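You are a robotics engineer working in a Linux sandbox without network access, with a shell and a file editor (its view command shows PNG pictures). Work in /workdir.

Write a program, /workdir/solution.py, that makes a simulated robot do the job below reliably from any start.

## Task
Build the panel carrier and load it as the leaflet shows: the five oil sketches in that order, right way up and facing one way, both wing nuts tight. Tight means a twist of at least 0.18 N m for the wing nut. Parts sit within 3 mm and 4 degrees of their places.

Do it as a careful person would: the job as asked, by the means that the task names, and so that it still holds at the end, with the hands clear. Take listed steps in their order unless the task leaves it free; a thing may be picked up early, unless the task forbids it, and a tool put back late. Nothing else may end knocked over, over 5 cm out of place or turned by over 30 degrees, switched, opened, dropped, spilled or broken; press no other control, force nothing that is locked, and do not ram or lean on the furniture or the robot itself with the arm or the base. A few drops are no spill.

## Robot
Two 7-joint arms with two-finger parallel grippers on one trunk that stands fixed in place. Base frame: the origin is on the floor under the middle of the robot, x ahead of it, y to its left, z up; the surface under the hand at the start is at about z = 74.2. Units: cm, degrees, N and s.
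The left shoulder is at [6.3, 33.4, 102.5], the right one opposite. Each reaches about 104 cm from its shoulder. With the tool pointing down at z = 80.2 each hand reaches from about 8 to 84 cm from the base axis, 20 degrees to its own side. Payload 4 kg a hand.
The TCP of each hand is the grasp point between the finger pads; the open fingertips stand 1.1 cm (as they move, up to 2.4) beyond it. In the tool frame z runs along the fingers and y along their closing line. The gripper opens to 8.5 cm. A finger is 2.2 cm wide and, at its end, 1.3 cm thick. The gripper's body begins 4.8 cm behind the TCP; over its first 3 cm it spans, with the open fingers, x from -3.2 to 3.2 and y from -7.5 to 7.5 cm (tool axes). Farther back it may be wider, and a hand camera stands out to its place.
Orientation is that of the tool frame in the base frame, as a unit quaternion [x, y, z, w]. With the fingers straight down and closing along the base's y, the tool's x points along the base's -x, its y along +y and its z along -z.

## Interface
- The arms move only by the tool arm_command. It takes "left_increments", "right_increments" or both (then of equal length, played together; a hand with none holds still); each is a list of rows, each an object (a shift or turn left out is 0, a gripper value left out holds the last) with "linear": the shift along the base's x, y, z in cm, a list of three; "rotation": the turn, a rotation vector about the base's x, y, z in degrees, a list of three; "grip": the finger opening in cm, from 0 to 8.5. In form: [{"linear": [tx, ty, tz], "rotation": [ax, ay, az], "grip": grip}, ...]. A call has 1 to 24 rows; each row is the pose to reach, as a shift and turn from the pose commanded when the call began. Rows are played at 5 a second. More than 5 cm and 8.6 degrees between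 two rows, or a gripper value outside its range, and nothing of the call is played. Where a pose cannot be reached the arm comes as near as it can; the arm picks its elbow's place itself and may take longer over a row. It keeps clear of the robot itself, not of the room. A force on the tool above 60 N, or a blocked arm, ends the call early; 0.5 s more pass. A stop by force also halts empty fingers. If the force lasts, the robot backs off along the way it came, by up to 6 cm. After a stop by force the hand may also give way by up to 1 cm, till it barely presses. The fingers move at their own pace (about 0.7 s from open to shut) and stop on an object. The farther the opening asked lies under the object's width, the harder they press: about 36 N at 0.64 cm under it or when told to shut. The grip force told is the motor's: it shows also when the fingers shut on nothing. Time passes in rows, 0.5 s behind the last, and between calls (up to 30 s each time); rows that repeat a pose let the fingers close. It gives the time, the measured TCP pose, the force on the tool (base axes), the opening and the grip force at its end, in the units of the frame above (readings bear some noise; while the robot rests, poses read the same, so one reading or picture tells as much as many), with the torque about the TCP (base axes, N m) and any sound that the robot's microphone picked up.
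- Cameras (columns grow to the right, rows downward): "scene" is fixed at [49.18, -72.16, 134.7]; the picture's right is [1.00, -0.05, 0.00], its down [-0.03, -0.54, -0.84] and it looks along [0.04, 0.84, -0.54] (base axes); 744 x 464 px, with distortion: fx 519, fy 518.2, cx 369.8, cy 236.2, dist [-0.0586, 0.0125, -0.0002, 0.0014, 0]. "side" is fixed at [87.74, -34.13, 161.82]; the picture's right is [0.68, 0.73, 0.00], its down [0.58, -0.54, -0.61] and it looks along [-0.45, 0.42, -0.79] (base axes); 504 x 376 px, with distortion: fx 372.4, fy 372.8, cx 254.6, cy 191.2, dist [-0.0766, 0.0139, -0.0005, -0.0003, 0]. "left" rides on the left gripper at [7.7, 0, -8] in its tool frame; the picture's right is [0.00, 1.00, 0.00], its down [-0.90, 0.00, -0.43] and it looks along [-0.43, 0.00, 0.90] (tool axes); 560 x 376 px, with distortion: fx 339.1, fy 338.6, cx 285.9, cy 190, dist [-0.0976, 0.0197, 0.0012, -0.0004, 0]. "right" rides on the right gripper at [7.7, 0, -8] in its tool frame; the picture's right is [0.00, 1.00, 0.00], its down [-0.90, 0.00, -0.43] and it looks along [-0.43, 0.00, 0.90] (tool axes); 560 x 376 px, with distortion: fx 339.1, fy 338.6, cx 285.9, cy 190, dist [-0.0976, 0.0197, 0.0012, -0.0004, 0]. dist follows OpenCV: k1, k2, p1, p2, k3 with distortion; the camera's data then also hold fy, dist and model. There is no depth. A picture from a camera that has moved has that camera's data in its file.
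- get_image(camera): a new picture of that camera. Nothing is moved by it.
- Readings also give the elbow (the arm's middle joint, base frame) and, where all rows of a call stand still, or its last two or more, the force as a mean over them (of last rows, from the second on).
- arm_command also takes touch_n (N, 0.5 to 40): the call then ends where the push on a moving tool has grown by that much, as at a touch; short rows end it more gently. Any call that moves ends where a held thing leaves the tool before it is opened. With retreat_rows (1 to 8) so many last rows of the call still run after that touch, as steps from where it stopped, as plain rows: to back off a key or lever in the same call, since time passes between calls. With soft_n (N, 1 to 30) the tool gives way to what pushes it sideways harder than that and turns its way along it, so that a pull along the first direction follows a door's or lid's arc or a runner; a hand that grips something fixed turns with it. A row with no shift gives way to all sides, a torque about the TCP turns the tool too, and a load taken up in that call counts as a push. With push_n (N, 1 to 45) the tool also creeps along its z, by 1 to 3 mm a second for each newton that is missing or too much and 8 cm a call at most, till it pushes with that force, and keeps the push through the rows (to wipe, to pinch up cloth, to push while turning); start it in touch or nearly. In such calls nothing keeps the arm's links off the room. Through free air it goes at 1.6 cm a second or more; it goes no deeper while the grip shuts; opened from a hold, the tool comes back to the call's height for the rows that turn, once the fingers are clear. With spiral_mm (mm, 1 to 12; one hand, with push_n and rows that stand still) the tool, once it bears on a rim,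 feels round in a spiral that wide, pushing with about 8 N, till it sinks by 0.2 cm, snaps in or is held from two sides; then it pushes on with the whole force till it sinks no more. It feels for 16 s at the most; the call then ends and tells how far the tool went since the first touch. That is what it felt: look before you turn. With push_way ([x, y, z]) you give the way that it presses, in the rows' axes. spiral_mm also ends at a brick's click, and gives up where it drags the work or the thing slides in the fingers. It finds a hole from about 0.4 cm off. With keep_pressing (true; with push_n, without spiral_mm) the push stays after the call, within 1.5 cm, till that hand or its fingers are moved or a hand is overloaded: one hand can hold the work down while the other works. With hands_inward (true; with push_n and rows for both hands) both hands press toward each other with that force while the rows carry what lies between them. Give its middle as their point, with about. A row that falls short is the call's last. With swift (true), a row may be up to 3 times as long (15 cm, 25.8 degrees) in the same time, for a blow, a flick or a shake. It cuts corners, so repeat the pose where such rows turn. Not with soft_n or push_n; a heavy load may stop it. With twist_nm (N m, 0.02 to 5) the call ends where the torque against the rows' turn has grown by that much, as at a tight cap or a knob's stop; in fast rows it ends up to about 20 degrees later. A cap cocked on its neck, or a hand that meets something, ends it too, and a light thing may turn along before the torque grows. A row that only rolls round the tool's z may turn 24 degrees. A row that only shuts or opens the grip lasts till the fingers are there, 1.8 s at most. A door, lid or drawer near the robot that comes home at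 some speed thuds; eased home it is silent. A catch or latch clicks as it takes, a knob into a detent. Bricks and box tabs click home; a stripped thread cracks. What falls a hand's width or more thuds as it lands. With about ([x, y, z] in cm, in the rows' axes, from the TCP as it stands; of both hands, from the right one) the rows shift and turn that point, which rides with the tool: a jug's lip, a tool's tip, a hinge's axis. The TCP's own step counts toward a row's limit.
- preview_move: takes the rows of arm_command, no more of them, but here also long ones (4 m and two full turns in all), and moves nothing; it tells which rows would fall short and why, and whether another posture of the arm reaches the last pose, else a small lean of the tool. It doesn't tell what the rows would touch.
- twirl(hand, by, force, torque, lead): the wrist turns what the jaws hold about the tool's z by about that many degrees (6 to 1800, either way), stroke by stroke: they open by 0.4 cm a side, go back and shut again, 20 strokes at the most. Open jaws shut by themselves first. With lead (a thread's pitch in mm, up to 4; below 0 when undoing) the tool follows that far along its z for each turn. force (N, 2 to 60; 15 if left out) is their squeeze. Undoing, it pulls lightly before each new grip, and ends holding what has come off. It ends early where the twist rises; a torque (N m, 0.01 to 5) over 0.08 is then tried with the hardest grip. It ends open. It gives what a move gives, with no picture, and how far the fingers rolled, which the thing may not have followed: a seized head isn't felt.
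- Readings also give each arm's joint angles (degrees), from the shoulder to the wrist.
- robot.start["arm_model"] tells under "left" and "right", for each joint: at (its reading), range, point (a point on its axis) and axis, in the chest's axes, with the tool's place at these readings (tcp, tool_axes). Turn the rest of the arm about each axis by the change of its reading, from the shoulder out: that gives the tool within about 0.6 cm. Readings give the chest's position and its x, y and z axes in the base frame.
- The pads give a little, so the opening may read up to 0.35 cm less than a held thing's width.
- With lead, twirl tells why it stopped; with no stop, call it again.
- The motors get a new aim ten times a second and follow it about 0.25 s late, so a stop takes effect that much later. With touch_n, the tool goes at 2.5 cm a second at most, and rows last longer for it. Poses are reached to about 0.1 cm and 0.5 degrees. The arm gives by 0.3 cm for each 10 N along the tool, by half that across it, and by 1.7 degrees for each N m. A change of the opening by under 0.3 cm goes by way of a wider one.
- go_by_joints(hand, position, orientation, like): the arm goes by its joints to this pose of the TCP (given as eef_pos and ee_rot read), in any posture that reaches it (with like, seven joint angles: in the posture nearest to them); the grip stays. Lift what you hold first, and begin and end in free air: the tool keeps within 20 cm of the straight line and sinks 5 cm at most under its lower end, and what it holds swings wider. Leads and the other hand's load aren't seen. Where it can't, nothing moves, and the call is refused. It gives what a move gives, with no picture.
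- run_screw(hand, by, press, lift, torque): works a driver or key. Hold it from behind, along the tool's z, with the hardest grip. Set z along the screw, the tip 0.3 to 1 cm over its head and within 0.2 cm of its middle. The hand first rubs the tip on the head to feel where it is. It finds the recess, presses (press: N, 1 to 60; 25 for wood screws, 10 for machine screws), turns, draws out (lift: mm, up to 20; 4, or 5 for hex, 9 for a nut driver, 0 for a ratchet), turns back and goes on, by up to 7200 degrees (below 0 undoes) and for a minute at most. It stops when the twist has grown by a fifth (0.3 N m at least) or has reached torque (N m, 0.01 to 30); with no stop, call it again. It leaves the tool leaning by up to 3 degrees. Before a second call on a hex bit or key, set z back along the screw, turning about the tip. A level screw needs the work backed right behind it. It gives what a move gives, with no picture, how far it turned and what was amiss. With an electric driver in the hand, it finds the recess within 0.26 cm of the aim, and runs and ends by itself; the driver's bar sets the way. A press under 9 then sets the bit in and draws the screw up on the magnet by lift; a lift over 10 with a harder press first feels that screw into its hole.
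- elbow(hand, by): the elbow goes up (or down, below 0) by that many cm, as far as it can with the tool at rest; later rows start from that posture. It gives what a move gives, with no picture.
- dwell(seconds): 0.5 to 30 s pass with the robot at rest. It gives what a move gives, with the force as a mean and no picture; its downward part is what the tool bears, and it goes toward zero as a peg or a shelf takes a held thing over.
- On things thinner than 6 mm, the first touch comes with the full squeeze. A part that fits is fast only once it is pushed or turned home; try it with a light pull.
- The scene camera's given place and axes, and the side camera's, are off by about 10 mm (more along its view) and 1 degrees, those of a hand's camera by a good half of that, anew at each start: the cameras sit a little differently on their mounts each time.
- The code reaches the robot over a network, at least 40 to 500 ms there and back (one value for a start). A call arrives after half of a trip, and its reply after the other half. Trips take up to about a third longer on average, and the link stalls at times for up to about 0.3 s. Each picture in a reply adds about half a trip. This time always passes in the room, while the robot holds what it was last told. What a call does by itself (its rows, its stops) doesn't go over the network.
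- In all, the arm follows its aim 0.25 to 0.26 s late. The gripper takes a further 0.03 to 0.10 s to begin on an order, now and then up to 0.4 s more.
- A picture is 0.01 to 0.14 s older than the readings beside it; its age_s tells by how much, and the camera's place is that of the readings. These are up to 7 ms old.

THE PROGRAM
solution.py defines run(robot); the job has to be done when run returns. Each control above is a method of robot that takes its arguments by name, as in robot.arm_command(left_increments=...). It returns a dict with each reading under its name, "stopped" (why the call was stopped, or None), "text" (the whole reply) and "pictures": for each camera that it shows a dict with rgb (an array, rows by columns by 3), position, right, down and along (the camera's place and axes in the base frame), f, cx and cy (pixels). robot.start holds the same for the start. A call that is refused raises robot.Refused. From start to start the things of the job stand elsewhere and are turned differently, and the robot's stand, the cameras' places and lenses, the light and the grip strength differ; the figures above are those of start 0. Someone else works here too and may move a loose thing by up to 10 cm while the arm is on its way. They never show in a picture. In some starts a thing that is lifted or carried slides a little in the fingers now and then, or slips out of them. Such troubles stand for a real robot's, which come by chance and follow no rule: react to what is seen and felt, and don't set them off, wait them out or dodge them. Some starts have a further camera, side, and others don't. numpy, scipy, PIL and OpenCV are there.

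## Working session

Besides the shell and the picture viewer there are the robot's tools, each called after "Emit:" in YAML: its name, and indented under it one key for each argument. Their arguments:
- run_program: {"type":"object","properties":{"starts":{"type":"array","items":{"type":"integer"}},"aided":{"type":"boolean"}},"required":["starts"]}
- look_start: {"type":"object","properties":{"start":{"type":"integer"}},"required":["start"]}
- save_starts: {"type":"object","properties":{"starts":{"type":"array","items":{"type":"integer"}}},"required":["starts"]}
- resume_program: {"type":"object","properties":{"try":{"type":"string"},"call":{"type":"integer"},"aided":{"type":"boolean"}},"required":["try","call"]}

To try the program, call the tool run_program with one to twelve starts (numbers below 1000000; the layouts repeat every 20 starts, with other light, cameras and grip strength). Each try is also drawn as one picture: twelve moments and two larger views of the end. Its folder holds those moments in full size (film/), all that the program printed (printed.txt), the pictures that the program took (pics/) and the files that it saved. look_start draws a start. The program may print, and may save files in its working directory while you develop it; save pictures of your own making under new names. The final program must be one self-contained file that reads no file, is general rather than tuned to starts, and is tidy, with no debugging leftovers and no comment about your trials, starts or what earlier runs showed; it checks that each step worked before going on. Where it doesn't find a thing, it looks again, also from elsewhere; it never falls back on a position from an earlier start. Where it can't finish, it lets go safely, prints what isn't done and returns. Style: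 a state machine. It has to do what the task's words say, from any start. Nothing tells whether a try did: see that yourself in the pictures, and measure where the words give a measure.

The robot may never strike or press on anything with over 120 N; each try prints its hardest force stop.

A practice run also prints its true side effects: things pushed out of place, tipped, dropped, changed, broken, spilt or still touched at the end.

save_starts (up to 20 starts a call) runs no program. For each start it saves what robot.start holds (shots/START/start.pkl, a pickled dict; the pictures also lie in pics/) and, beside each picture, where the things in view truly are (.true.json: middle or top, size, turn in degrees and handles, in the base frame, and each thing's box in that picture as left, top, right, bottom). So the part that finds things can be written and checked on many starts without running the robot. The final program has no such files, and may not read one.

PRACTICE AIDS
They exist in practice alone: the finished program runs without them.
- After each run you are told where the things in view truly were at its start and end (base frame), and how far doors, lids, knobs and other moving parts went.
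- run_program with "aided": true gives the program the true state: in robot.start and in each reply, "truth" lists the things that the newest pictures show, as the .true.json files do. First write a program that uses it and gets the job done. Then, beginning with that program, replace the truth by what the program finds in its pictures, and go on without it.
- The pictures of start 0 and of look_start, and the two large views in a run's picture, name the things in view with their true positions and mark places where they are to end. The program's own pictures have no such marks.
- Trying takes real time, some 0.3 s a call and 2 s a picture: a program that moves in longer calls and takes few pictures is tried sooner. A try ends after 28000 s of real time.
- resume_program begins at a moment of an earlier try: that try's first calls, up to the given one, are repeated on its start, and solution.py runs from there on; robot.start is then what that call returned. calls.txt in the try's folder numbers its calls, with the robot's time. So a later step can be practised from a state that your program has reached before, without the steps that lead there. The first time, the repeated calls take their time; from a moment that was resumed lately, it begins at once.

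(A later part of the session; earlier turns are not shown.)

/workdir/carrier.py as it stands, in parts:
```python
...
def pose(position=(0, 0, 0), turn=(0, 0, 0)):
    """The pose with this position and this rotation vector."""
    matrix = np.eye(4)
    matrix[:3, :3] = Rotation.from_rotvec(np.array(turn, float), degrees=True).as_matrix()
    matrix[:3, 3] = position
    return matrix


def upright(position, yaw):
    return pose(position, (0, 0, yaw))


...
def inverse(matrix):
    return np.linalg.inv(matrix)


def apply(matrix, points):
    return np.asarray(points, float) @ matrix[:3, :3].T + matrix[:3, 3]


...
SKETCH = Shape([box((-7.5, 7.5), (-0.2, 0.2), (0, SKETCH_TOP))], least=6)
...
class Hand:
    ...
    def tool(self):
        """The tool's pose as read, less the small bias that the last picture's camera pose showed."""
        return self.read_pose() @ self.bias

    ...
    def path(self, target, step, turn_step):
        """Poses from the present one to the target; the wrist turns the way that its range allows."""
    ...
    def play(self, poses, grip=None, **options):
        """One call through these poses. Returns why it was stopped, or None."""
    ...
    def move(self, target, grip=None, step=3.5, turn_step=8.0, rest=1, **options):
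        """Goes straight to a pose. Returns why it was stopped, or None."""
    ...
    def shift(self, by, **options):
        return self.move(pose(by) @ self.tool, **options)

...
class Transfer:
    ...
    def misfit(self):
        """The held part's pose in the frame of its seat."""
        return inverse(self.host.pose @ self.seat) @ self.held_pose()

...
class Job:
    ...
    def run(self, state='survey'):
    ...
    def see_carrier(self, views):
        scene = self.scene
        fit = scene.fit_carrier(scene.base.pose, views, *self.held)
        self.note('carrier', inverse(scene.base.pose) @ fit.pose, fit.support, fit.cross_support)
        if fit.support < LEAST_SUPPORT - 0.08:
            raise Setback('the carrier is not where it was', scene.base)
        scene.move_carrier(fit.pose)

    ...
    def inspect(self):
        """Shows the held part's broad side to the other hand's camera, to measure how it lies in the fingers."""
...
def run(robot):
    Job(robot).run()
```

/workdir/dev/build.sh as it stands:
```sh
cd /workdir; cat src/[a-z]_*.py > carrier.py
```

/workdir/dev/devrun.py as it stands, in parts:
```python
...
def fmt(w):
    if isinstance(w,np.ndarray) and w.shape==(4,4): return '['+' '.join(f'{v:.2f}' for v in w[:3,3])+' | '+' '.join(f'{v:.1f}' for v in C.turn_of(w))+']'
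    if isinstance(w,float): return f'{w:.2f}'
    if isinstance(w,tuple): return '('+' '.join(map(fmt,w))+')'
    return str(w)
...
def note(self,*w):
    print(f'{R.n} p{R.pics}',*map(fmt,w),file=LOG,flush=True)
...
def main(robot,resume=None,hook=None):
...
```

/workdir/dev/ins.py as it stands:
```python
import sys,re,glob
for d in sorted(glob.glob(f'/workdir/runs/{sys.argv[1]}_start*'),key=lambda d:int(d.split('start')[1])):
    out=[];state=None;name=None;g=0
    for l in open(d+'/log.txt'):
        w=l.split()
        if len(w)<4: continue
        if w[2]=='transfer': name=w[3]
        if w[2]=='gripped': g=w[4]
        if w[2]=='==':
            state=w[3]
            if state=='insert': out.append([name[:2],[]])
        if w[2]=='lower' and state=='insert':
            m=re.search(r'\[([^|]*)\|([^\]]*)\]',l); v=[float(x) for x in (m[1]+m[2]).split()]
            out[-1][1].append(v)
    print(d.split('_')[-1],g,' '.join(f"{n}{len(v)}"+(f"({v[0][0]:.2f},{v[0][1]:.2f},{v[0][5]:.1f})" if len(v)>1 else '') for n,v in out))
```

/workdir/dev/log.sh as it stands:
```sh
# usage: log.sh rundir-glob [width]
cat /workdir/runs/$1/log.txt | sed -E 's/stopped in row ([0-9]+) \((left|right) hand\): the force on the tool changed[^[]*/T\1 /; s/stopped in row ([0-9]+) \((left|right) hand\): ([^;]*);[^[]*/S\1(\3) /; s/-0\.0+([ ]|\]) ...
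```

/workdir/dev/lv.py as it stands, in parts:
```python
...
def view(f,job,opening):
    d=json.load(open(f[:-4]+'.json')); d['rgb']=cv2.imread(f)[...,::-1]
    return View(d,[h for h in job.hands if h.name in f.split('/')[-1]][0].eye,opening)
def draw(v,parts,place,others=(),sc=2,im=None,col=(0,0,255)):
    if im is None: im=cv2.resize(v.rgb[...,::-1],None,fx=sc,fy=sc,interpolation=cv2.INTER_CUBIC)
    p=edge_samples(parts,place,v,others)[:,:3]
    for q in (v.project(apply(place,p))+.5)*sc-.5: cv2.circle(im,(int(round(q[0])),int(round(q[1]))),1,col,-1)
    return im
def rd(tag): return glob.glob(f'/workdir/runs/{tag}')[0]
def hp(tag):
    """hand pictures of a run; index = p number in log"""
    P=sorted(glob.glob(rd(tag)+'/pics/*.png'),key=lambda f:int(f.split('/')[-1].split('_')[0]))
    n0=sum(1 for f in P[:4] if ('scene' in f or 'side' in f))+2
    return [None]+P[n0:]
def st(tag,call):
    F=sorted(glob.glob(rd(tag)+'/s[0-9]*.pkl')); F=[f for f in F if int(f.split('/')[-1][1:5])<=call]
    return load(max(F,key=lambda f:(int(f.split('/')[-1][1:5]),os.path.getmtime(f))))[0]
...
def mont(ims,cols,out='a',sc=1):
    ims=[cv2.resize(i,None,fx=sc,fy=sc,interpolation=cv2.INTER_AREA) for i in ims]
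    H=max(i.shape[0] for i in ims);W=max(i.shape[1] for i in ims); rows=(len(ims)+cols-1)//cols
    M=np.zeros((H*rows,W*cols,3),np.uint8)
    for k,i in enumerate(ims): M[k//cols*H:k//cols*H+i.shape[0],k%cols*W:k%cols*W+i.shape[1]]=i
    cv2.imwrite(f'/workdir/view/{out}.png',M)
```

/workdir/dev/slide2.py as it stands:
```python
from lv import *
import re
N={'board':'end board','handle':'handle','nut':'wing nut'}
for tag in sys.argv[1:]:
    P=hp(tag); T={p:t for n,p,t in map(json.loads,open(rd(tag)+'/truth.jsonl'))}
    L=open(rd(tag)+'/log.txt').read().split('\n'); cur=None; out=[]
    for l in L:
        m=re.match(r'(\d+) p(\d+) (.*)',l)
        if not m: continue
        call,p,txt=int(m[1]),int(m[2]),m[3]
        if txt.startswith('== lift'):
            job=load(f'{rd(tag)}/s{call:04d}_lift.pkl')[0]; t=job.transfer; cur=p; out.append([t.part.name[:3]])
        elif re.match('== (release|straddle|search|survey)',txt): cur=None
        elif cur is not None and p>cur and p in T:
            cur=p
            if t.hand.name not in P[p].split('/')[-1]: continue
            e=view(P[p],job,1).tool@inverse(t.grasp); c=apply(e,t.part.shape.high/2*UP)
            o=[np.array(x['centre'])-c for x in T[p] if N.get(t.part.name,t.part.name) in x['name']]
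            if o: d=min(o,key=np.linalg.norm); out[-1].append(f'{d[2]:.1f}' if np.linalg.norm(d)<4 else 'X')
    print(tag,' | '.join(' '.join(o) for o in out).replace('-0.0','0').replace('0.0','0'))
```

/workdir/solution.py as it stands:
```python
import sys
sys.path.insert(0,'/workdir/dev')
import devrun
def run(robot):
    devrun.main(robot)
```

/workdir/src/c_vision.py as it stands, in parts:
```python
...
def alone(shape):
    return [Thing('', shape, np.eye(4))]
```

Emit:
run_program:
  starts: [13,7,20]
  aided: true

```text
start 13: the program ran to its end; ended at 997 s after 458 calls; force stops 0; side effects: none; picture: runs/024_start13/film.png
truly, at the start (base frame, cm): carrier base middle [36.2, 5.3, 81.3], turned -167.0 degrees; grooved end board middle [39.7, 18.9, 79.6], turned 92.0 degrees; grooved end board middle [33.9, 42.9, 79.6], turned -67.0 degrees; purple oil sketch middle [38.6, -17.2, 79.8], turned -110.0 degrees; blue oil sketch middle [49.1, -21.1, 79.8], turned -110.0 degrees; green oil sketch middle [33.4, -15.3, 79.8], turned -110.0 degrees; yellow oil sketch middle [54.4, -23.1, 79.8], turned -110.0 degrees; red oil sketch middle [43.9, -19.2, 79.8], turned -110.0 degrees; carrying handle middle [47.4, 37.9, 76.7], turned 98.0 degrees; wing nut middle [51.8, 0.9, 75.3], turned 26.0 degrees; wing nut middle [58.2, 0.6, 75.3], turned 143.0 degrees; slotted drying stand middle [43.9, -19.2, 75.4], turned -110.0 degrees; leaflet middle [74.7, 8.0, 87.5], turned -85.0 degrees
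truly, at the end (base frame, cm): carrier base middle [36.0, 5.4, 81.3], turned -168.0 degrees; grooved end board middle [44.0, 7.0, 80.9], turned 12.0 degrees; grooved end board middle [28.0, 3.6, 80.9], turned -168.0 degrees; purple oil sketch middle [36.8, 1.3, 81.0], turned -168.0 degrees; blue oil sketch middle [36.4, 3.3, 81.0], turned -168.0 degrees; green oil sketch middle [36.1, 5.2, 81.0], turned -168.0 degrees; yellow oil sketch middle [35.6, 7.2, 81.0], turned -168.0 degrees; red oil sketch middle [35.2, 9.2, 81.0], turned -168.0 degrees; carrying handle middle [36.0, 5.4, 88.9], turned -168.0 degrees; wing nut middle [27.6, 3.6, 88.7], turned 128.0 degrees; wing nut middle [44.5, 7.1, 88.7], turned -154.0 degrees
The carrier is built and loaded, and both nuts are tight.

start 7: the program ran to its end; ended at 1087 s after 509 calls; force stops 0; side effects: none; picture: runs/024_start7/film.png
truly, at the start (base frame, cm): carrier base middle [43.2, -3.6, 81.3], turned 48.0 degrees; grooved end board middle [43.7, 17.6, 79.6], turned 52.0 degrees; grooved end board middle [35.7, 32.2, 79.6], turned -76.0 degrees; purple oil sketch middle [38.8, -31.9, 79.8], turned -77.0 degrees; blue oil sketch middle [49.7, -29.3, 79.8], turned -77.0 degrees; green oil sketch middle [33.3, -33.2, 79.8], turned -77.0 degrees; yellow oil sketch middle [55.1, -28.0, 79.8], turned -77.0 degrees; red oil sketch middle [44.2, -30.6, 79.8], turned -77.0 degrees; carrying handle middle [55.1, 27.8, 76.7], turned -88.0 degrees; wing nut middle [61.2, 11.7, 75.3], turned 67.0 degrees; wing nut middle [63.6, 4.1, 75.3], turned -116.0 degrees; slotted drying stand middle [44.2, -30.6, 75.4], turned -77.0 degrees; leaflet middle [81.0, -2.7, 87.5], turned -80.0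 degrees
truly, at the end (base frame, cm): carrier base middle [43.1, -3.7, 81.3], turned 47.0 degrees; grooved end board middle [48.6, 2.4, 80.9], turned 47.0 degrees; grooved end board middle [37.5, -9.6, 80.9], turned -133.0 degrees; purple oil sketch middle [40.2, -0.9, 81.0], turned 47.0 degrees; blue oil sketch middle [41.7, -2.2, 81.0], turned 47.0 degrees; green oil sketch middle [43.1, -3.6, 81.0], turned 47.0 degrees; yellow oil sketch middle [44.5, -5.0, 81.0], turned 47.0 degrees; red oil sketch middle [46.0, -6.3, 81.0], turned 47.0 degrees; carrying handle middle [43.1, -3.6, 88.9], turned -133.0 degrees; wing nut middle [37.3, -10.0, 88.7], turned 8.0 degrees; wing nut middle [49.0, 2.6, 88.7], turned 31.0 degrees; slotted drying stand middle [44.2, -30.6, 75.4], turned -77.0 degrees
seat: the green did not go home
pick: the nut is not where it was
The carrier is built and loaded, and both nuts are tight.

start 20: the program ran to its end; ended at 289 s after 114 calls; force stops 0; side effects: sketch purple is still touched; picture: runs/024_start20/film.png
truly, at the start (base frame, cm): carrier base middle [47.1, 19.1, 81.3], turned -2.0 degrees; grooved end board middle [40.9, 31.1, 79.6], turned 117.0 degrees; grooved end board middle [46.9, 40.6, 79.6], turned -90.0 degrees; purple oil sketch middle [46.9, -23.4, 79.8], turned -62.0 degrees; blue oil sketch middle [56.8, -18.1, 79.8], turned -62.0 degrees; green oil sketch middle [42.0, -26.1, 79.8], turned -62.0 degrees; yellow oil sketch middle [61.7, -15.5, 79.8], turned -62.0 degrees; red oil sketch middle [51.8, -20.8, 79.8], turned -62.0 degrees; carrying handle middle [63.5, 30.5, 76.7], turned -95.0 degrees; wing nut middle [62.7, 5.6, 75.3], turned -112.0 degrees; wing nut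 middle [55.5, 2.6, 75.3], turned 57.0 degrees; slotted drying stand middle [51.8, -20.8, 75.4], turned -62.0 degrees
truly, at the end (base frame, cm): carrier base middle [47.1, 19.1, 81.3], turned -2.0 degrees; grooved end board middle [55.3, 18.8, 81.0], turned -3.0 degrees; grooved end board middle [38.9, 19.5, 81.0], turned 178.0 degrees; purple oil sketch middle [45.1, 23.3, 94.7], turned -2.0 degrees; blue oil sketch middle [56.8, -18.1, 79.8], turned -62.0 degrees; green oil sketch middle [42.0, -26.0, 79.8], turned -62.0 degrees; yellow oil sketch middle [61.8, -15.5, 79.8], turned -62.0 degrees; red oil sketch middle [51.9, -20.8, 79.8], turned -62.0 degrees; carrying handle middle [63.5, 30.5, 76.7], turned -95.0 degrees; wing nut middle [62.7, 5.6, 75.3], turned -112.0 degrees; wing nut middle [55.5, 2.6, 75.3], turned 57.0 degrees
seat: the purple met no seat
```

```bash
cd /workdir; sh dev/log.sh 024_start20 170 | sed -n '/transfer purple/,$p' | cut -d' ' -f1,3- | head -50; python dev/ins.py 024 2>/dev/null || (cd dev; python ins.py 024); sh dev/log.sh 024_start7 150 | grep -E " (slide|held|facing|check) " | cut -d' ' -f1,3- | head -70
```

```text
79 transfer purple left [46.88 -23.37 74.81 | 0.7 -0.4 -61.7] [0.00 4.00 1.70 | 0 0.0 0] [-0.18 0 9.16 | 179.0 0 18.8] 4.10
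79 == pick t=192 real=287
82 loose purple [0.35 0.19 0 | -0.7 0 0.0] 0.73 0.00
82 facing 0.75
85 loose purple [0.00 0.03 0 | 0 0 -0.1] 0.40 0.00
85 loose purple [-0.12 -0.16 0.01 | 0.1 0 -0.5] 0.44 0.19
88 gripped 0.40 38.60 [0.04 0.03 -0.10 | -0.6 -0.4 0]
89 held [0 -0.05 0 | 0 0.0 0.1] 0.70 0.00
89 == lift t=209 real=311
90 == carry t=214 real=318
93 slide [-0.02 0 -3.16 | 0 0 0] 1.00 1.00 [0.63, 0.74, 0.74, 0.74, 0.76, 0.76, 0.76, 1.0, 1.0, 1.0]
93 carrier [-0.01 -0.10 -0.01 | 0 0.0 -0.1] 0.93 0.89
95 slide [0.00 0 -0.04 | 0 0 0] 1.00 1.00 [1.0]
95 carrier [0 0 0.02 | 0 0 0] 0.92 0.85
95 == insert t=223 real=337
96 align [0.04 -0.01 -0.04 | -0.2 0.1 -0.1] None
97 lower None [0.11 -0.03 9.54 | -0.2 0.1 -0.1] [ 0.9  0.4 -1.1] [0.   0.05 0.03]
97 == seat t=229 real=345
99 lower T16 [0.09 0.04 -1.72 | -0.2 0 -0.1] [ 0.4  1.2 -0.6] [0.01 0.02 0.  ]
99 SETBACK seat the purple met no seat
99 == recover t=237 real=358
102 == search t=245 real=373
110 == carry t=259 real=424
112 slide [-0.04 0.01 -0.72 | 0 0.1 0] 1.00 1.00 [1.0]
112 carrier [0.00 -0.04 -0.03 | 0 0 0] 0.91 0.88
Traceback recent call last):
 File "/workdir/dev/devrun.py", line 60, in main
   else: job.run(state)
         ~~~~~~~^^^^^^^
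 File "/workdir/carrier.py", line 1150, in run
   state = getattr(self, state)()
 File "/workdir/dev/devrun.py", line 55, in g
   return f(self)
 File "/workdir/carrier.py", line 1401, in carry
   views.append(self.see_held())
                ~~~~~~~~~~~~~^^
 File "/workdir/carrier.py", line 1268, in see_held
   fit = max(fits, key=lambda fit: fit.support + fit.cross_support / 2 + 0.05 * (fit is fits[0]))
ValueError: iterable argument is empty
114 == end t=289 real=462
start7 21.90 bo1 bo1 pu6(0.00,-0.04,0.0) bl1 gr1 gr1 ye2(-0.04,-0.04,-0.2) re1 ha2(0.02,-0.04,0.1)
start13 17.90 bo1 bo1 pu1 bl1 gr1 ye2(0.12,-0.10,0.2) re1 ha1
start20 38.60 bo1 bo1 pu1
33 facing None
40 held [0.04 -0.02 0.03 | 0 -0.1 0] 0.62 0.56
44 slide [-0.04 0.03 -0.63 | 0 0.1 0] 0.78 0.94 [0.35, 0.78, 0.78, 0.78, 0.33, 0.32, 0.3, 0.22, 0.21, 0.2]
46 slide [-0.05 0.03 0 | 0 0.2 0] 0.88 0.94 [0.88, 0.88, 0.38, 0.39, 0.37, 0.37, 0.35, 0.25, 0.25]
53 == check t=142 real=216
54 check board [-0.06 0 0.05 | 0.1 -0.2 -0.4] 0.76 0.94
57 facing None
64 held [0.04 -0.02 0.02 | 0 -0.1 0.1] 0.72 0.85
68 slide [0.00 0 0.01 | 0 0.0 0] 0.64 0.73 [0.64, 0.66, 0.5, 0.29, 0.29, 0.22, 0.18, 0.18, 0.11, 0.11]
70 slide [0.01 -0.01 0 | 0 0 0] 0.66 0.68 [0.66, 0.66, 0.36, 0.33, 0.33, 0.24, 0.22, 0.22, 0.17, 0.17]
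76 == check t=189 real=274
77 check board [0.07 0.06 0.10 | 0.1 0 -0.1] 0.71 0.74
81 facing 0.66
88 held [-0.01 0 0 | 0 0 0] 0.88 0.47
92 slide [0.06 -0.03 -0.26 | 0 -0.3 0] 0.90 0.51 [0.9, 0.9, 0.9, 0.9, 0.9, 0.87, 0.8, 0.73, 0.7, 0.67]
94 slide [0.04 -0.04 0.05 | 0 -0.2 0] 0.90 0.63 [0.9, 0.9, 0.9, 0.86, 0.81, 0.7, 0.7, 0.64, 0.68, 0.68]
114 == check t=262 real=393
115 check purple [-0.09 0.01 -0.07 | 0 0 0] 0.90 0.64
118 facing 0.69
125 held [0.02 0.07 0 | 0 0 -0.2] 0.89 0.53
129 slide [0.03 -0.08 -0.56 | 0 -0.1 -0.1] 0.91 0.86 [0.91, 0.91, 0.91, 0.91, 0.91, 0.91, 0.84, 0.84, 0.83, 0.81]
131 slide [0.02 -0.08 -0.05 | 0 -0.1 0] 0.92 0.73 [0.92, 0.92, 0.91, 0.91, 0.86, 0.86, 0.85, 0.85, 0.82]
139 == check t=314 real=476
140 check blue [-0.10 -0.02 -0.08 | 0 0 0.1] 0.92 0.72
143 facing 0.82
150 held [0.02 0.03 0 | 0 0 -0.1] 0.83 0.33
154 slide [0.08 -0.07 -0.48 | 0 -0.5 -0.1] 0.82 0.51 [0.82, 0.84, 0.84, 0.81, 0.79, 0.8, 0.77, 0.74, 0.75, 0.72]
156 slide [-0.02 -0.02 -0.04 | 0 0.1 0] 0.66 0.39 [0.66, 0.66, 0.67, 0.66, 0.62, 0.61, 0.54, 0.5, 0.46]
162 slide [-0.05 -0.06 -0.88 | 0 0.3 0] 0.53 0.33 [0.52, 0.53, 0.53, 0.53, 0.52, 0.53, 0.53, 0.5, 0.5]
165 slide [-0.14 -0.03 -0.43 | 0 0.8 0] 0.52 0.41 [0.52, 0.47, 0.46, 0.46, 0.47, 0.33]
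168 slide [-0.04 -0.05 0.14 | 0 0.2 0] 0.54 0.27 [0.54, 0.47, 0.47, 0.47, 0.47]
175 held [-0.13 -0.01 0 | 0 0 0] 0.92 0.89
177 slide [-0.06 -0.03 -0.76 | 0 0.3 0] 0.86 0.61 [0.82, 0.85, 0.86, 0.85, 0.85, 0.85, 0.87, 0.85]
179 slide [-0.09 -0.06 0.29 | 0 0.4 0] 0.72 0.55 [0.72, 0.72, 0.71, 0.72, 0.71, 0.7]
185 == check t=402 real=652
186 check green [-0.01 0.10 -0.14 | -0.2 0 0.2] 0.89 0.84
189 facing 0.79
196 held [-0.02 0.05 0 | 0 0.1 0] 0.90 0.60
200 slide [0.04 -0.09 -0.35 | 0 -0.2 -0.1] 0.98 0.91 [0.98, 0.98, 0.98, 0.97, 0.97, 0.97, 0.85, 0.83, 0.82, 0.79]
202 slide [0.06 -0.08 -0.01 | 0 -0.3 -0.1] 0.96 0.88 [0.96, 0.96, 0.96, 0.95, 0.86, 0.85, 0.84, 0.81, 0.78]
213 == check t=456 real=755
214 check yellow [0.00 0.03 0 | 0 0 -0.5] 0.99 1.00
217 facing 0.80
224 held [-0.04 0.05 0 | 0 0 0] 0.88 0.44
228 slide [0.03 -0.07 -0.58 | 0 -0.1 -0.1] 0.95 0.82 [0.95, 0.95, 0.94, 0.95, 0.94, 0.94, 0.9, 0.86, 0.85, 0.85]
230 slide [0.03 -0.06 -0.11 | 0 -0.1 -0.1] 0.91 0.76 [0.91, 0.91, 0.91, 0.91, 0.91, 0.86, 0.84, 0.84]
238 == check t=507 real=850
239 check red [-0.05 -0.01 -0.02 | 0 0.1 -0.1] 0.96 0.88
245 facing None
253 held [-0.05 0 -0.02 | -0.2 -0.1 0] 0.63 0.31
257 slide [-0.01 0.01 -0.03 | 0 -0.1 0] 0.53 0.23 [0.53, 0.53, 0.53, 0.5, 0.54, 0.53, 0.52, 0.5, 0.51]
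259 slide [0 0.02 -0.07 | 0 -0.1 0] 0.63 0.40 [0.61, 0.62, 0.63, 0.62, 0.63, 0.45, 0.4, 0.4, 0.35]
267 == check t=564 real=932
268 check handle [0.06 0.02 0.05 | 0.1 -0.2 -0.1] 0.82 0.55
272 facing None
289 facing None
297 held [0.06 -0.01 -0.01 | 0 0 0] 0.39 0.19
301 slide [0.00 0 0.02 | 0 0.1 0] 0.61 0.38 [0.61, 0.59, 0.37]
303 slide [0.01 0.01 0.12 | 0 0 0] 0.40 0.24 [0.4, 0.41, 0.21]
401 facing None
409 held [-0.05 0 -0.01 | 0 0 0] 0.38 0.16
414 slide [0.01 0 -0.02 | 0 0 0] 0.47 0.29 [0.47, 0.26, 0.18]
416 slide [0.00 0.01 -0.16 | 0 0 0] 0.65 0.40 [0.65, 0.51, 0.29]
```

```bash
cd /workdir/dev; python slide2.py 024_start{7,13,20}; cd ..; sh dev/log.sh 024_start13 110 | grep -E " (slide|held) " | cut -d' ' -f1,3-13 | head -40; cd dev; python - <<'E'
from lv import *
ims=[]
for tag,call,ps in (('024_start20',89,(27,28,29)),('024_start7',126,(35,36,37))):
    P=hp(tag); job=st(tag,call); t=job.transfer
    p0=int([l for l in open(rd(tag)+'/log.txt') if ' held ' in l and int(l.split()[0])<=call][-1].split()[1][1:])
    for p in (p0,p0+1,p0+2):
        v=view(P[p],job,t.grip.width); ims.append(draw(v,alone(t.part.shape),v.tool@inverse(t.grasp),sc=1))
mont(ims,3)
E
```

```text
024_start7 boa -0.6 -0.6 | boa 0.1 0.1 | pur 0.2 0.2 | blu -0.2 -0.2 | gre 0.1 0 0 0.1 0.1 0.1 0.1 0.1 | yel 0.1 0.1 | red -0.3 -0.3 | han 0.2 0.2 | nut 0.1 0 | nut 0 -0.1
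024_start13 boa 0 0 | boa 0 0 0.1 | pur 0 0 | blu 0 0 0 | gre 0 0 | yel 0.1 0 | red 0 -0.1 | han 0.3 0.2 | nut 0 0.1 | nut 0 0.1
024_start20 boa 0 -0.1 | boa 0 0 | pur -1.2 -1.3
39 held [0.02 -0.01 0 | 0 0.0 -0.1] 0.90 0.83
43 slide [-0.01 0 -0.01 | 0 0.0 0] 0.88 0.79 [0.88,
45 slide [-0.01 0 -0.03 | 0 0.1 0] 0.93 0.84 [0.93,
64 held [0.04 0.02 -0.01 | -0.1 -0.1 -0.1] 0.93 0.86
68 slide [0.01 -0.01 -0.01 | 0 0 0] 0.79 0.63 [0.79,
70 slide [0.01 -0.01 0.01 | 0 -0.1 0] 0.85 0.71 [0.85,
77 slide [0 -0.03 0.04 | 0 0.1 0] 0.58 0.64 [0.58,
95 held [-0.03 0.02 -0.01 | 0 0.1 -0.1] 0.91 0.82
99 slide [-0.02 -0.01 0 | 0 0.2 0] 0.87 0.59 [0.87,
101 slide [-0.01 -0.01 -0.01 | 0 0.1 0] 0.81 0.51 [0.81,
119 held [0.02 0.01 0 | 0 0.1 0] 0.92 0.64
123 slide [-0.04 0.01 -0.04 | 0 0.3 0] 0.85 0.61 [0.85,
125 slide [0.01 0.01 0 | 0 0 0] 0.86 0.57 [0.86,
131 slide [0.01 0.04 -0.11 | 0 0 0] 0.28 0.28 [0.28,
145 held [0.02 0.01 -0.01 | 0 0.1 -0.1] 0.81 0.42
149 slide [0.02 0 -0.06 | 0 0 0] 0.86 0.52 [0.86,
151 slide [0.02 -0.07 -0.05 | 0 -0.1 0.1] 0.61 0.42 [0.61,
168 held [0.02 0.03 0 | 0 -0.1 0] 0.89 0.67
172 slide [0.02 -0.01 -0.14 | 0 -0.1 0] 0.84 0.61 [0.84,
174 slide [0.00 0 0.02 | 0 0 0] 0.89 0.68 [0.89,
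194 held [0.02 0.01 0 | 0 0.0 -0.1] 0.88 0.60
198 slide [-0.01 0.01 -0.05 | 0 0.1 0] 0.85 0.53 [0.85,
200 slide [-0.02 0.01 -0.07 | 0 0.2 0] 0.85 0.57 [0.85,
220 held [-0.05 -0.10 -0.02 | -1.1 0 0] 0.56 0.26
224 slide [0.04 0 0.09 | 0 -0.2 0] 0.57 0.45 [0.57,
226 slide [0.04 0 0.10 | 0 -0.2 0] 0.52 0.30 [0.52,
244 held [-0.05 0 0.00 | 0 0 0] 0.52 0.16
248 slide [0 -0.02 -0.01 | 0 0.0 0] 0.59 0.34 [0.59,
250 slide [0.01 -0.02 -0.13 | 0 -0.2 0] 0.67 0.37 [0.67,
357 held [-0.01 -0.02 0.01 | 0 0 0] 0.48 0.14
361 slide [0.01 0 0.02 | 0 0 0] 0.62 0.44 [0.62,
363 slide [0.01 0 0 | 0 0 0] 0.61 0.37 [0.61,
```

View /workdir/view/a.png

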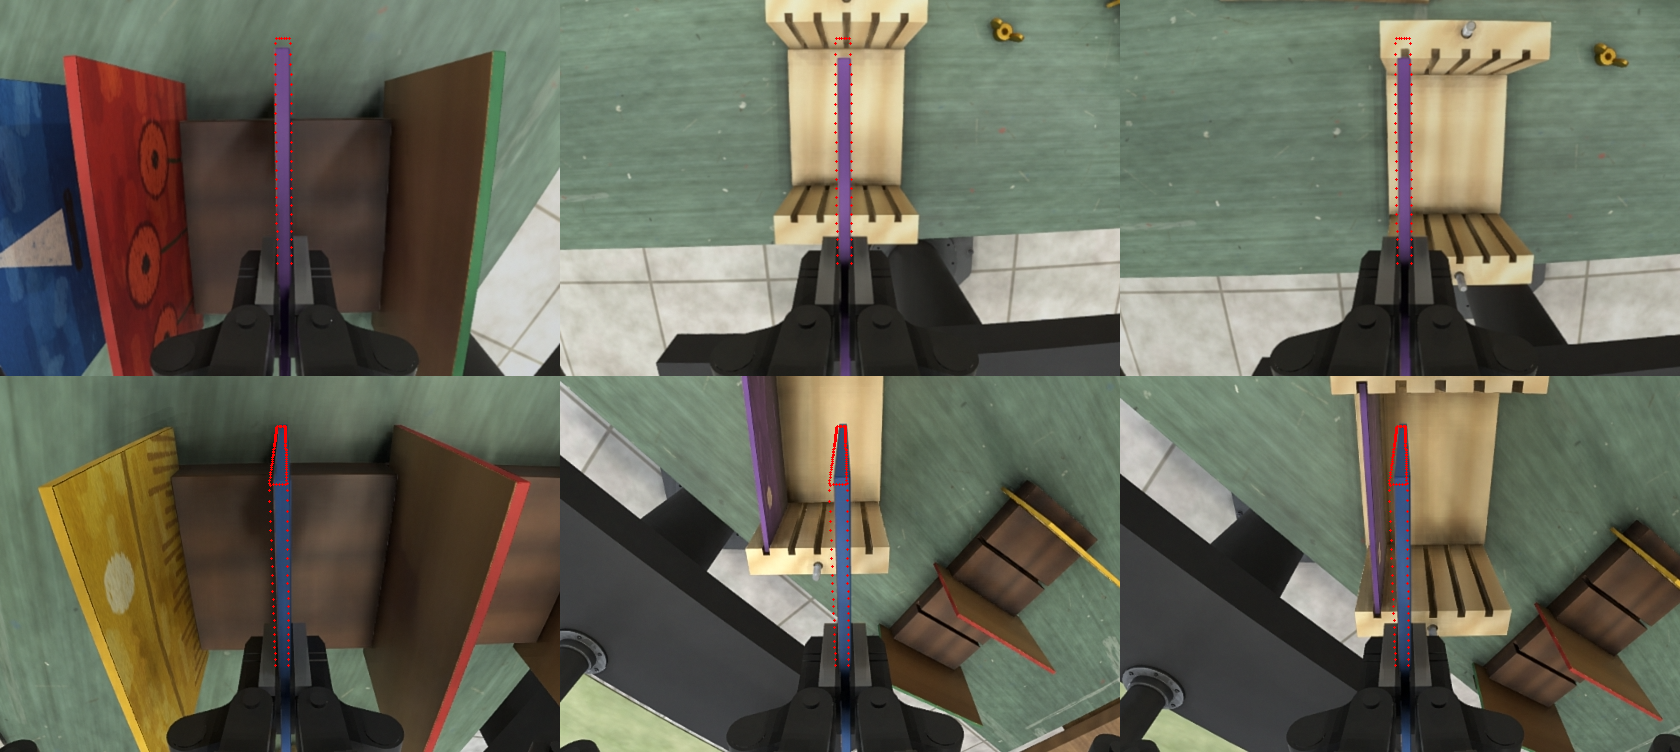

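```bash
cd /workdir/dev; grep calibration ../runs/024_start20/log.txt; python - <<'E'
from lv import *
ims=[]
tag='024_start20'; P=hp(tag); job=st(tag,89); t=job.transfer
print([h.eye.error for h in job.hands],[h.eye.gain for h in job.hands],fmt(t.part.pose))
p0=int([l for l in open(rd(tag)+'/log.txt') if ' held ' in l][-1].split()[1][1:])
for p in (p0-2,p0-1):
    v=view(P[p],job,2.2); im=draw(v,alone(SKETCH),t.part.pose,sc=1.5)
    ims.append(im)
mont(ims,2)
E
```

```text
15 p7 calibration right (74.18 0.02)
30 p14 calibration left (74.25 0.02)
[array([ 0.2 , -0.35,  0.45,  0.01, -0.52,  0.14]), array([ 0.15,  0.15, -0.37,  0.49, -0.21,  0.11])] [array([0.78, 0.78, 0.78]), array([1., 1., 1.])] [47.04 -23.54 74.82 | 0.0 -0.0 -62.3]
```

View /workdir/view/a.png

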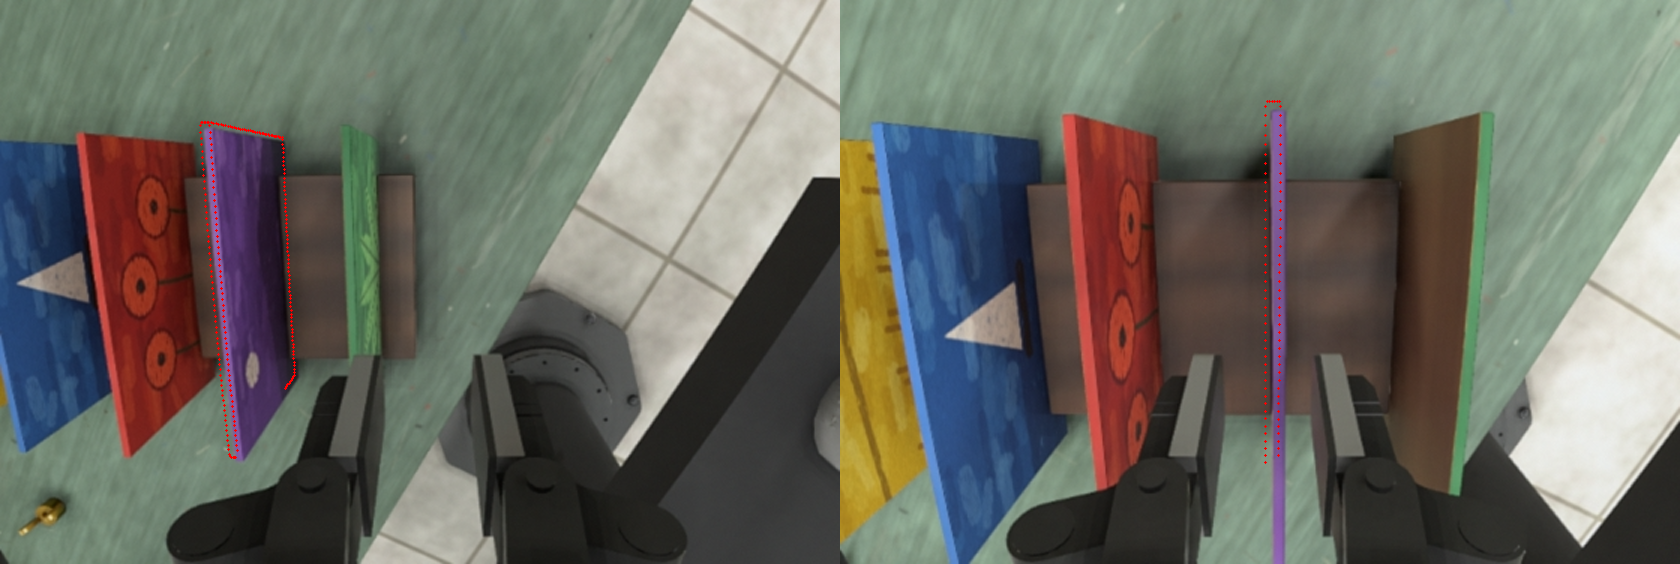

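```bash
cd /workdir; for t in 024_start13 024_start7; do sh dev/log.sh $t 100 | grep -E " (align|lower|== insert|== start_nut) " | grep -v "T1[0-9] " | cut -d' ' -f3- | sed -E 's/== (insert|start_nut).*/\n/; s/align/a/; s/lower/L/; s/None//; s/\] \[.*/]/' | tr -d '\n' | sed 's/a \[/\n a[/g' | head -44 | cut -c1-120; done
```

```text
 a[0.06 0.01 0.02 | 0.3 -0.1 0.3] 
 a[0.04 -0.07 0.10 | -0.2 0.1 -0.3] 
 a[0.08 0.01 -0.08 | 0.3 -0.1 0.3] L  [-0.01 0.12 11.87 | 0.3 -0.1 0.3]
 a[-0.10 -0.17 0.09 | -0.4 0.3 -0.2] 
 a[0.07 0.12 0.03 | 0.2 0 -0.2] 
 a[-0.16 0 -0.01 | 0.1 0.1 0.4] L  [-0.09 -0.06 11.88 | 0.1 0.1 0.4]L T2 [0.00 -0.02 0.01 | -0.3 0.2 0]
 a[-0.09 0.08 -0.02 | 0 0 0] 
 a[0.04 -0.12 0.05 | 0 0 0] 
 a[0.01 0.03 0.03 | 0 0 0] L  [0.03 -0.04 9.53 | 0.1 0 0]L  [0.08 -0.08 1.28 | 0 0 0]
 a[-0.11 0.14 -0.07 | -0.1 0 0.1] 
 a[-0.04 -0.03 0.07 | -0.1 0.1 0.2] L  [0.07 -0.09 9.60 | 0 -0.3 0.1]L  [0.11 -0.01 1.44 | 0.1 -0.2 -0.1]
 a[-0.05 -0.17 -0.03 | -0.3 0.3 -0.6] 
 a[-0.04 0.05 0.07 | 0.1 0.1 -0.1] L  [0.00 0.01 9.59 | -0.2 -0.1 0]L  [0.09 0.01 1.30 | 0.1 0 -0.1]
 a[-0.11 0.01 0.09 | 0 0.1 0.2] 
 a[0.00 -0.04 0.12 | 0 0.1 0.2] L T3 [0.12 -0.10 10.40 | 0 0 0.2]
 a[-0.08 0.06 -0.05 | 0 0 -0.2] 
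 a[0.08 0.01 0.05 | 0 0 -0.2] L  [0.04 0.03 9.48 | 0 0 -0.2]L  [-0.01 -0.01 1.21 | 0 0 -0.2]
 a[-0.04 -0.06 0.01 | -0.1 0.1 0] 
 a[0.03 0.05 0.04 | -0.1 0.1 0] L  [0.10 -0.01 9.41 | -0.1 0.1 0]L  [0.05 -0.06 1.29 | -0.1 0.1 0]
 a[0.06 -0.03 0.05 | 0.1 0.3 0.1] 
 a[-0.05 -0.03 0.03 | 0 0.3 0.1] L  [-0.01 -0.12 1.06 | 0 0.3 0.1]L T5 [-0.04 -0.03 0.07 | 0.2 0.4 0.1]
 a[0.07 0.08 0.04 | 0.2 0 0.2] 
 a[0 0.01 -0.11 | -0.1 0 -0.2] L T4 [-0.05 0.05 0.83 | 0 -0.1 -0.2]
 a[0.02 -0.04 0.05 | -0.3 0 0.1] L T5 [0.06 -0.09 0.83 | -0.3 0 0.2]

 a[0.07 0.07 0.04 | 0.4 0 0.2] 
 a[0.00 -0.04 -0.07 | -0.2 -0.1 -0.3] L  [-0.05 -0.05 11.91 | -0.2 -0.1 -0.3]
 a[0.00 -0.01 0.02 | 0 0 0] L  [0.09 -0.01 11.95 | 0 0 0]
 a[-0.05 -0.02 -0.02 | 0.1 -0.1 0] 
 a[0.03 0.03 -0.01 | 0.1 -0.1 0] L T7 [0.00 -0.04 9.96 | 0 -0.2 0]
 a[0.04 0.10 0 | 0 0 0] 
 a[0.04 -0.01 -0.02 | 0 0 0] L T7 [0.03 0 9.96 | 0 0 0]
 a[-0.03 -0.01 0.03 | 0.1 0.4 0] 
 a[0.02 -0.02 0.01 | 0.1 -0.1 0] L T7 [-0.04 0.13 9.95 | 0.1 -0.1 0]
 a[0.01 -0.06 -0.02 | 0.1 -0.1 0] 
 a[0.01 -0.04 0.03 | -0.4 -0.1 0] L T8 [0.10 -0.13 9.96 | -0.4 -0.1 0]
 a[-0.04 -0.03 -0.01 | 0.1 -0.1 -0.1] L T7 [0.09 0.03 9.96 | 0.1 -0.1 -0.1]
 a[0.00 0.03 0 | -0.1 0.4 0] L  [-0.23 0 9.48 | 0.1 0.4 0]L  [-0.18 -0.04 1.06 | -0.1 0.4 0]
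 a[-0.08 0.09 -0.08 | 0.1 0.2 0.4] 
 a[0.08 -0.09 0.05 | -0.4 -0.5 -0.1] 
 a[-0.07 -0.04 0.03 | 0.1 0.1 -0.2] L  [-0.04 -0.02 9.48 | 0.1 0.1 0]L  [-0.03 0 0.83 | 0.1 0.1 0]
 a[0.08 0.18 -0.17 | 0.3 -0.4 -0.2] 
 a[0.03 0.06 0.02 | 0.3 0.1 -0.2] 
 a[0.04 -0.02 0.02 | -0.2 0 0.3] L T3 [0.00 -0.03 9.73 | -0.2 0 0.3]L T3 [0.05 -0.04 8.55 | -0.2 0 -0.2]L T3 [-0.09 -0.0
 a[0.02 0.01 -0.01 | 0 -0.1 0.1] L  [0.08 0 9.49 | 0 -0.1 0.1]L  [0.02 0 -0.28 | 0 0 0.1]
 a[0 0.06 -0.10 | 0 0.1 -0.1] 
 a[-0.02 0.07 -0.01 | -0.1 0.2 0.3] 
 a[0.01 -0.03 0.08 | 0 0.1 -0.2] L T6 [-0.04 -0.04 10.16 | 0 0.1 -0.2]
 a[0.02 -0.05 0.02 | 0 0 0.4] 
 a[0.00 0.05 0.02 | -0.1 0 -0.3] L  [-0.03 0.08 9.51 | -0.1 0 -0.3]L  [-0.04 0.13 0.93 | -0.1 0 -0.3]
 a[-0.05 0.05 0.01 | 0.2 0.1 0.4] 
 a[0.05 -0.07 0 | 0.1 0.1 -0.2] 
 a[-0.06 -0.05 0.02 | -0.4 0.1 -0.1] L  [-0.07 0.02 9.45 | -0.3 0 0]L  [0.02 0.06 0.54 | -0.3 0 0]
 a[0.02 -0.03 0.04 | 0 0.2 0.1] L T4 [0.02 -0.04 1.89 | 0 0.2 0.1]
 a[0.00 0.09 0.03 | 0 0.2 0.1] 
 a[-0.07 -0.03 0.01 | 0 -0.3 0.1] L  [-0.06 -0.01 1.05 | 0 -0.3 0.1]L T5 [0.03 -0.08 0.07 | 0.1 -0.2 0.1]
 a[0.02 0 -0.01 | 0.1 0.1 0.1] L T4 [0 -0.03 0.83 | 0.1 0.1 0.1]
 a[0.02 -0.06 0.06 | -0.1 -0.1 0.2] 
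 a[-0.09 -0.01 -0.04 | -0.1 -0.1 -0.2] 
 a[0.01 -0.05 0.03 | -0.1 -0.1 -0.2] L T4 [-0.08 0 0.85 | 0.1 0.1 -0.2]
```

```bash
cd /workdir; ls runs/024_start13/*insert* ; cat > dev/hook.sh <<'E'
# usage: hook.sh pkl hookfile
cd /workdir; sh dev/build.sh
printf "import sys\nsys.path[:0]=['/workdir','/workdir/dev']\nimport devrun, $2\ndef run(robot):\n    devrun.main(robot,'$1',$2.hook)\n" > solution.py
E
cat > dev/h_push.py <<'E'
from carrier import *
def hook(job,state):
    t,h=job.transfer,job.hand
    seat=t.host.pose@t.seat
    def at(x,y,z,tilt=0,yaw=0,end=-1):
        tip=np.array([end*7.5,0,0])
        return seat@pose(tip+(x,y,t.entry+z),(0,end*tilt,yaw))@pose(-tip)@t.grasp
    def rep(w): 
        m=t.misfit(); job.note(w,h.reading['stopped'],'ends',apply(m,[(-7.5,0,0),(7.5,0,0)]).ravel()-[-7.5,0,t.entry,7.5,0,t.entry],h.force,h.torque)
    for push in (1,2):
        h.move(at(0,1,3)); rep('air')
        for n in (3,6):
            h.play([h.tool]*n,push_n=push,push_way=[0,0,-1]); rep(f'air push{push} n{n}')
            h.move(at(0,1,3))
    for push in (1.5,3):
        h.move(at(0,1,0.5)); h.shift((0,0,-1),step=0.08,touch_n=1.5); rep('touch')
        for n in (3,6,12):
            h.play([h.tool]*n,push_n=push,push_way=[0,0,-1]); rep(f'push{push} n{n}')
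    job.note(h.reading['text'][-700:])
E
sh dev/hook.sh /workdir/runs/024_start13/s0125_insert.pkl h_push
```

```text
runs/024_start13/s0045_insert.pkl
runs/024_start13/s0070_insert.pkl
runs/024_start13/s0101_insert.pkl
runs/024_start13/s0125_insert.pkl
runs/024_start13/s0151_insert.pkl
runs/024_start13/s0174_insert.pkl
runs/024_start13/s0200_insert.pkl
runs/024_start13/s0226_insert.pkl
```

Emit:
resume_program:
  try: "024_start13"
  call: 125

```text
start 13: the program ran to its end; ended at 323 s after 20 calls; force stops 0; side effects: sketch blue is still touched; picture: runs/025_start13/film.png
truly, at the start (base frame, cm): carrier base middle [36.2, 5.3, 81.3], turned -167.0 degrees; grooved end board middle [39.7, 18.9, 79.6], turned 92.0 degrees; grooved end board middle [33.9, 42.9, 79.6], turned -67.0 degrees; purple oil sketch middle [38.6, -17.2, 79.8], turned -110.0 degrees; blue oil sketch middle [49.1, -21.1, 79.8], turned -110.0 degrees; green oil sketch middle [33.4, -15.3, 79.8], turned -110.0 degrees; yellow oil sketch middle [54.4, -23.1, 79.8], turned -110.0 degrees; red oil sketch middle [43.9, -19.2, 79.8], turned -110.0 degrees; carrying handle middle [47.4, 37.9, 76.7], turned 98.0 degrees; wing nut middle [51.8, 0.9, 75.3], turned 26.0 degrees; wing nut middle [58.2, 0.6, 75.3], turned 143.0 degrees; slotted drying stand middle [43.9, -19.2, 75.4], turned -110.0 degrees; leaflet middle [74.7, 8.0, 87.5], turned -85.0 degrees
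truly, at the end (base frame, cm): carrier base middle [36.1, 5.3, 81.3], turned -167.0 degrees; grooved end board middle [44.0, 7.2, 80.9], turned 13.0 degrees; grooved end board middle [28.1, 3.4, 81.0], turned -166.0 degrees; purple oil sketch middle [37.0, 1.5, 81.0], turned -166.0 degrees; blue oil sketch middle [36.7, 2.5, 91.4], turned -167.0 degrees; green oil sketch middle [33.4, -15.3, 79.8], turned -110.0 degrees; yellow oil sketch middle [54.4, -23.1, 79.8], turned -110.0 degrees; red oil sketch middle [43.9, -19.2, 79.8], turned -110.0 degrees; carrying handle middle [47.4, 37.9, 76.7], turned 98.0 degrees; wing nut middle [51.8, 0.9, 75.3], turned 26.0 degrees; wing nut middle [58.2, 0.6, 75.3], turned 143.0 degrees; slotted drying stand middle [43.9, -19.2, 75.4], turned -110.0 degrees; leaflet middle [74.7, 8.0, 87.5], turned -85.0 degrees
```

```bash
cd /workdir; sh dev/log.sh 025_start13 900 | cut -d' ' -f1,3-
```

```text
125 resume diff [0.09 0.05 -0.01 | -0.1 -0.5 -0.2]
125 resume diff [-0.04 -0.01 -0.04 | -0.3 0.2 0.4]
126 air None ends [-0.11  1.11  3.   -0.11  1.08  2.9 ] [ 0.3 -1.  -0.1] [-0.02  0.    0.03]
127 air push1 n3 None ends [-0.11  1.1   2.91 -0.11  1.07  2.78] [ 0.11  0.11 -0.44] [-0.01 -0.04  0.  ]
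129 air push1 n6 None ends [0.05 1.   2.63 0.05 0.97 2.72] [ 0.06 -0.01 -0.63] [-0.01  0.02 -0.01]
131 air None ends [0.05 0.96 2.97 0.05 0.94 3.06] [-1.  -2.1 -0.4] [0.01 0.   0.  ]
132 air push2 n3 None ends [0.07 1.01 2.72 0.07 0.98 2.81] [-0.23 -0.02 -0.28] [-0.01  0.    0.01]
134 air push2 n6 None ends [0.01 1.04 2.56 0.01 1.01 2.5 ] [ 0.01 -0.04 -0.34] [ 0.01 -0.01  0.01]
137 touch T7 [0.04 0.91 0.03 0.04 1.   0.08] [-0.2  0.4  0.7] [-0.01 -0.04 -0.02]
138 push1.5 n3 None ends [-0.    0.9   0.04 -0.    0.99  0.03] [-0.05 -0.3   1.04] [ 0.03 -0.12  0.  ]
139 push1.5 n6 None ends [0.01 0.9  0.01 0.01 0.99 0.04] [-0.35  0.01  1.61] [-0.09  0.15  0.02]
140 push1.5 n12 None ends [ 0.04  0.91 -0.    0.04  1.    0.05] [-0.01  0.    1.22] [ 0.01  0.01 -0.02]
142 touch T8 [0.04 0.96 0.04 0.04 0.93 0.09] [-0.4 -0.4  0. ] [ 0.05 -0.01  0.02]
143 push3 n3 None ends [0.03 0.95 0.04 0.03 0.93 0.09] [-0.45 -0.13  3.11] [-0.04  0.02  0.04]
144 push3 n6 None ends [0.03 0.95 0.04 0.03 0.93 0.09] [-0.27 -0.27  2.49] [-0.01 -0.02 -0.02]
145 push3 n12 None ends [0.03 0.95 0.04 0.03 0.92 0.09] [-0.35 -0.14  2.52] [-0.01  0.    0.  ]
145 mean force: [0.02, 0.01, 0.02]
left_wrist_torque: 0.0, -0.01]
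left_width:
left_grasp_force:
left_joint [-56.9, 4.6, -18.2, 92.3, 1.5, 83.6, -6.5]
left_elbow: 35.93, 144.51]
right_eef_pos: 2.57, 95.37]
right_ee_rot: 0.116, -0.046, 0.005]
right_ft_force: 0.0, 2.2]
right_mean [-0.35, -0.14, 2.52]
right_wrist_torque: 0.0, 0]
right_width:
right_grasp_force:
right_joint [53.1, 29.6, 9.7, 84.9, -7.9, 70.6, -28.2]
right_elbow: -16.66, 138.88]
right allow a turn about the tool's z of: [190.0, -260.0]
chest [-0.0, 0.02, 102.47]
chest [[1.0, 0.0, 0], [0.0, 1.0, 0], [0.0, 0.0, 1.0]]
145 == end t=323 real=460
```

```bash
cd /workdir; cat > dev/h_push.py <<'E'
from carrier import *
def hook(job,state):
    t,h=job.transfer,job.hand
    def at(x,y,z,tilt=0,yaw=0,end=-1):
        tip=np.array([end*7.5,0,0])
        return t.host.pose@t.seat@OFF@pose(tip+(x,y,t.entry+z),(0,end*tilt,yaw))@pose(-tip)@t.grasp
    def rep(w): 
        m=t.misfit(); job.note(w,h.reading['stopped'],'ends',apply(m,[(-7.5,0,0),(7.5,0,0)]).ravel()-[-7.5,0,t.entry,7.5,0,t.entry],h.force)
    def z(): return apply(t.misfit(),(-7.5,0,0))[2]-t.entry
    wave=np.sin(np.linspace(0,3*np.pi,21)[1:])*np.r_[np.ones(12),np.linspace(1,0.3,8)]
    for x,y,yaw in [(0,0.22,0),(0,-0.22,0),(0.25,0,0),(-0.25,0,0),(0,0,1.5),(0.15,0.15,-1),(-0.15,-0.15,-1),(0,0.1,1.2)]:
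        OFF=upright((x,y,0),yaw); job.note('---',x,y,yaw)
        h.move(at(0.15,0,0.6,1.5))
        stopped=h.move(at(0.15,0,-0.6,1.5),step=0.1,touch_n=1.5); rep('touch')
        z0=z(); h.play([at(0.15,0.3*w,z0,1.5) for w in wave],push_n=2,push_way=[0,0,-1]); rep('near')
        z0=z(); h.play([at(-0.12,0,z0,1.5,2.3*w) for w in wave],push_n=2,push_way=[0,0,-1]); rep('far')
        z0=z(); h.move(at(0,0,z0-1.5,0),step=0.2,touch_n=3); rep('down')
        h.shift((0,0,2-z()),step=0.5); OFF=np.eye(4); h.move(at(-2,0,1.5)); job.see_carrier([job.view()])
    job.inspect()
E
sh dev/hook.sh /workdir/runs/024_start13/s0125_insert.pkl h_push
```

```text
(no output)
```

Emit:
resume_program:
  try: "024_start13"
  call: 125

```text
start 13: the program ran to its end; ended at 470 s after 70 calls; force stops 0; side effects: sketch blue is still touched; picture: runs/026_start13/film.png
truly, at the start (base frame, cm): carrier base middle [36.2, 5.3, 81.3], turned -167.0 degrees; grooved end board middle [39.7, 18.9, 79.6], turned 92.0 degrees; grooved end board middle [33.9, 42.9, 79.6], turned -67.0 degrees; purple oil sketch middle [38.6, -17.2, 79.8], turned -110.0 degrees; blue oil sketch middle [49.1, -21.1, 79.8], turned -110.0 degrees; green oil sketch middle [33.4, -15.3, 79.8], turned -110.0 degrees; yellow oil sketch middle [54.4, -23.1, 79.8], turned -110.0 degrees; red oil sketch middle [43.9, -19.2, 79.8], turned -110.0 degrees; carrying handle middle [47.4, 37.9, 76.7], turned 98.0 degrees; wing nut middle [51.8, 0.9, 75.3], turned 26.0 degrees; wing nut middle [58.2, 0.6, 75.3], turned 143.0 degrees; slotted drying stand middle [43.9, -19.2, 75.4], turned -110.0 degrees; leaflet middle [74.7, 8.0, 87.5], turned -85.0 degrees
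truly, at the end (base frame, cm): carrier base middle [36.1, 5.3, 81.3], turned -167.0 degrees; grooved end board middle [44.1, 7.1, 81.0], turned 13.0 degrees; grooved end board middle [28.1, 3.4, 81.0], turned -167.0 degrees; purple oil sketch middle [37.0, 1.4, 81.0], turned -167.0 degrees; blue oil sketch middle [43.2, 0.0, 104.5], turned 180.0 degrees; green oil sketch middle [33.4, -15.3, 79.8], turned -110.0 degrees; yellow oil sketch middle [54.4, -23.1, 79.8], turned -110.0 degrees; red oil sketch middle [43.9, -19.2, 79.8], turned -110.0 degrees; carrying handle middle [47.4, 37.9, 76.7], turned 98.0 degrees; wing nut middle [51.8, 0.9, 75.3], turned 26.0 degrees; wing nut middle [58.2, 0.6, 75.3], turned 143.0 degrees; slotted drying stand middle [43.9, -19.2, 75.4], turned -110.0 degrees; leaflet middle [74.7, 8.0, 87.5], turned -85.0 degrees
```

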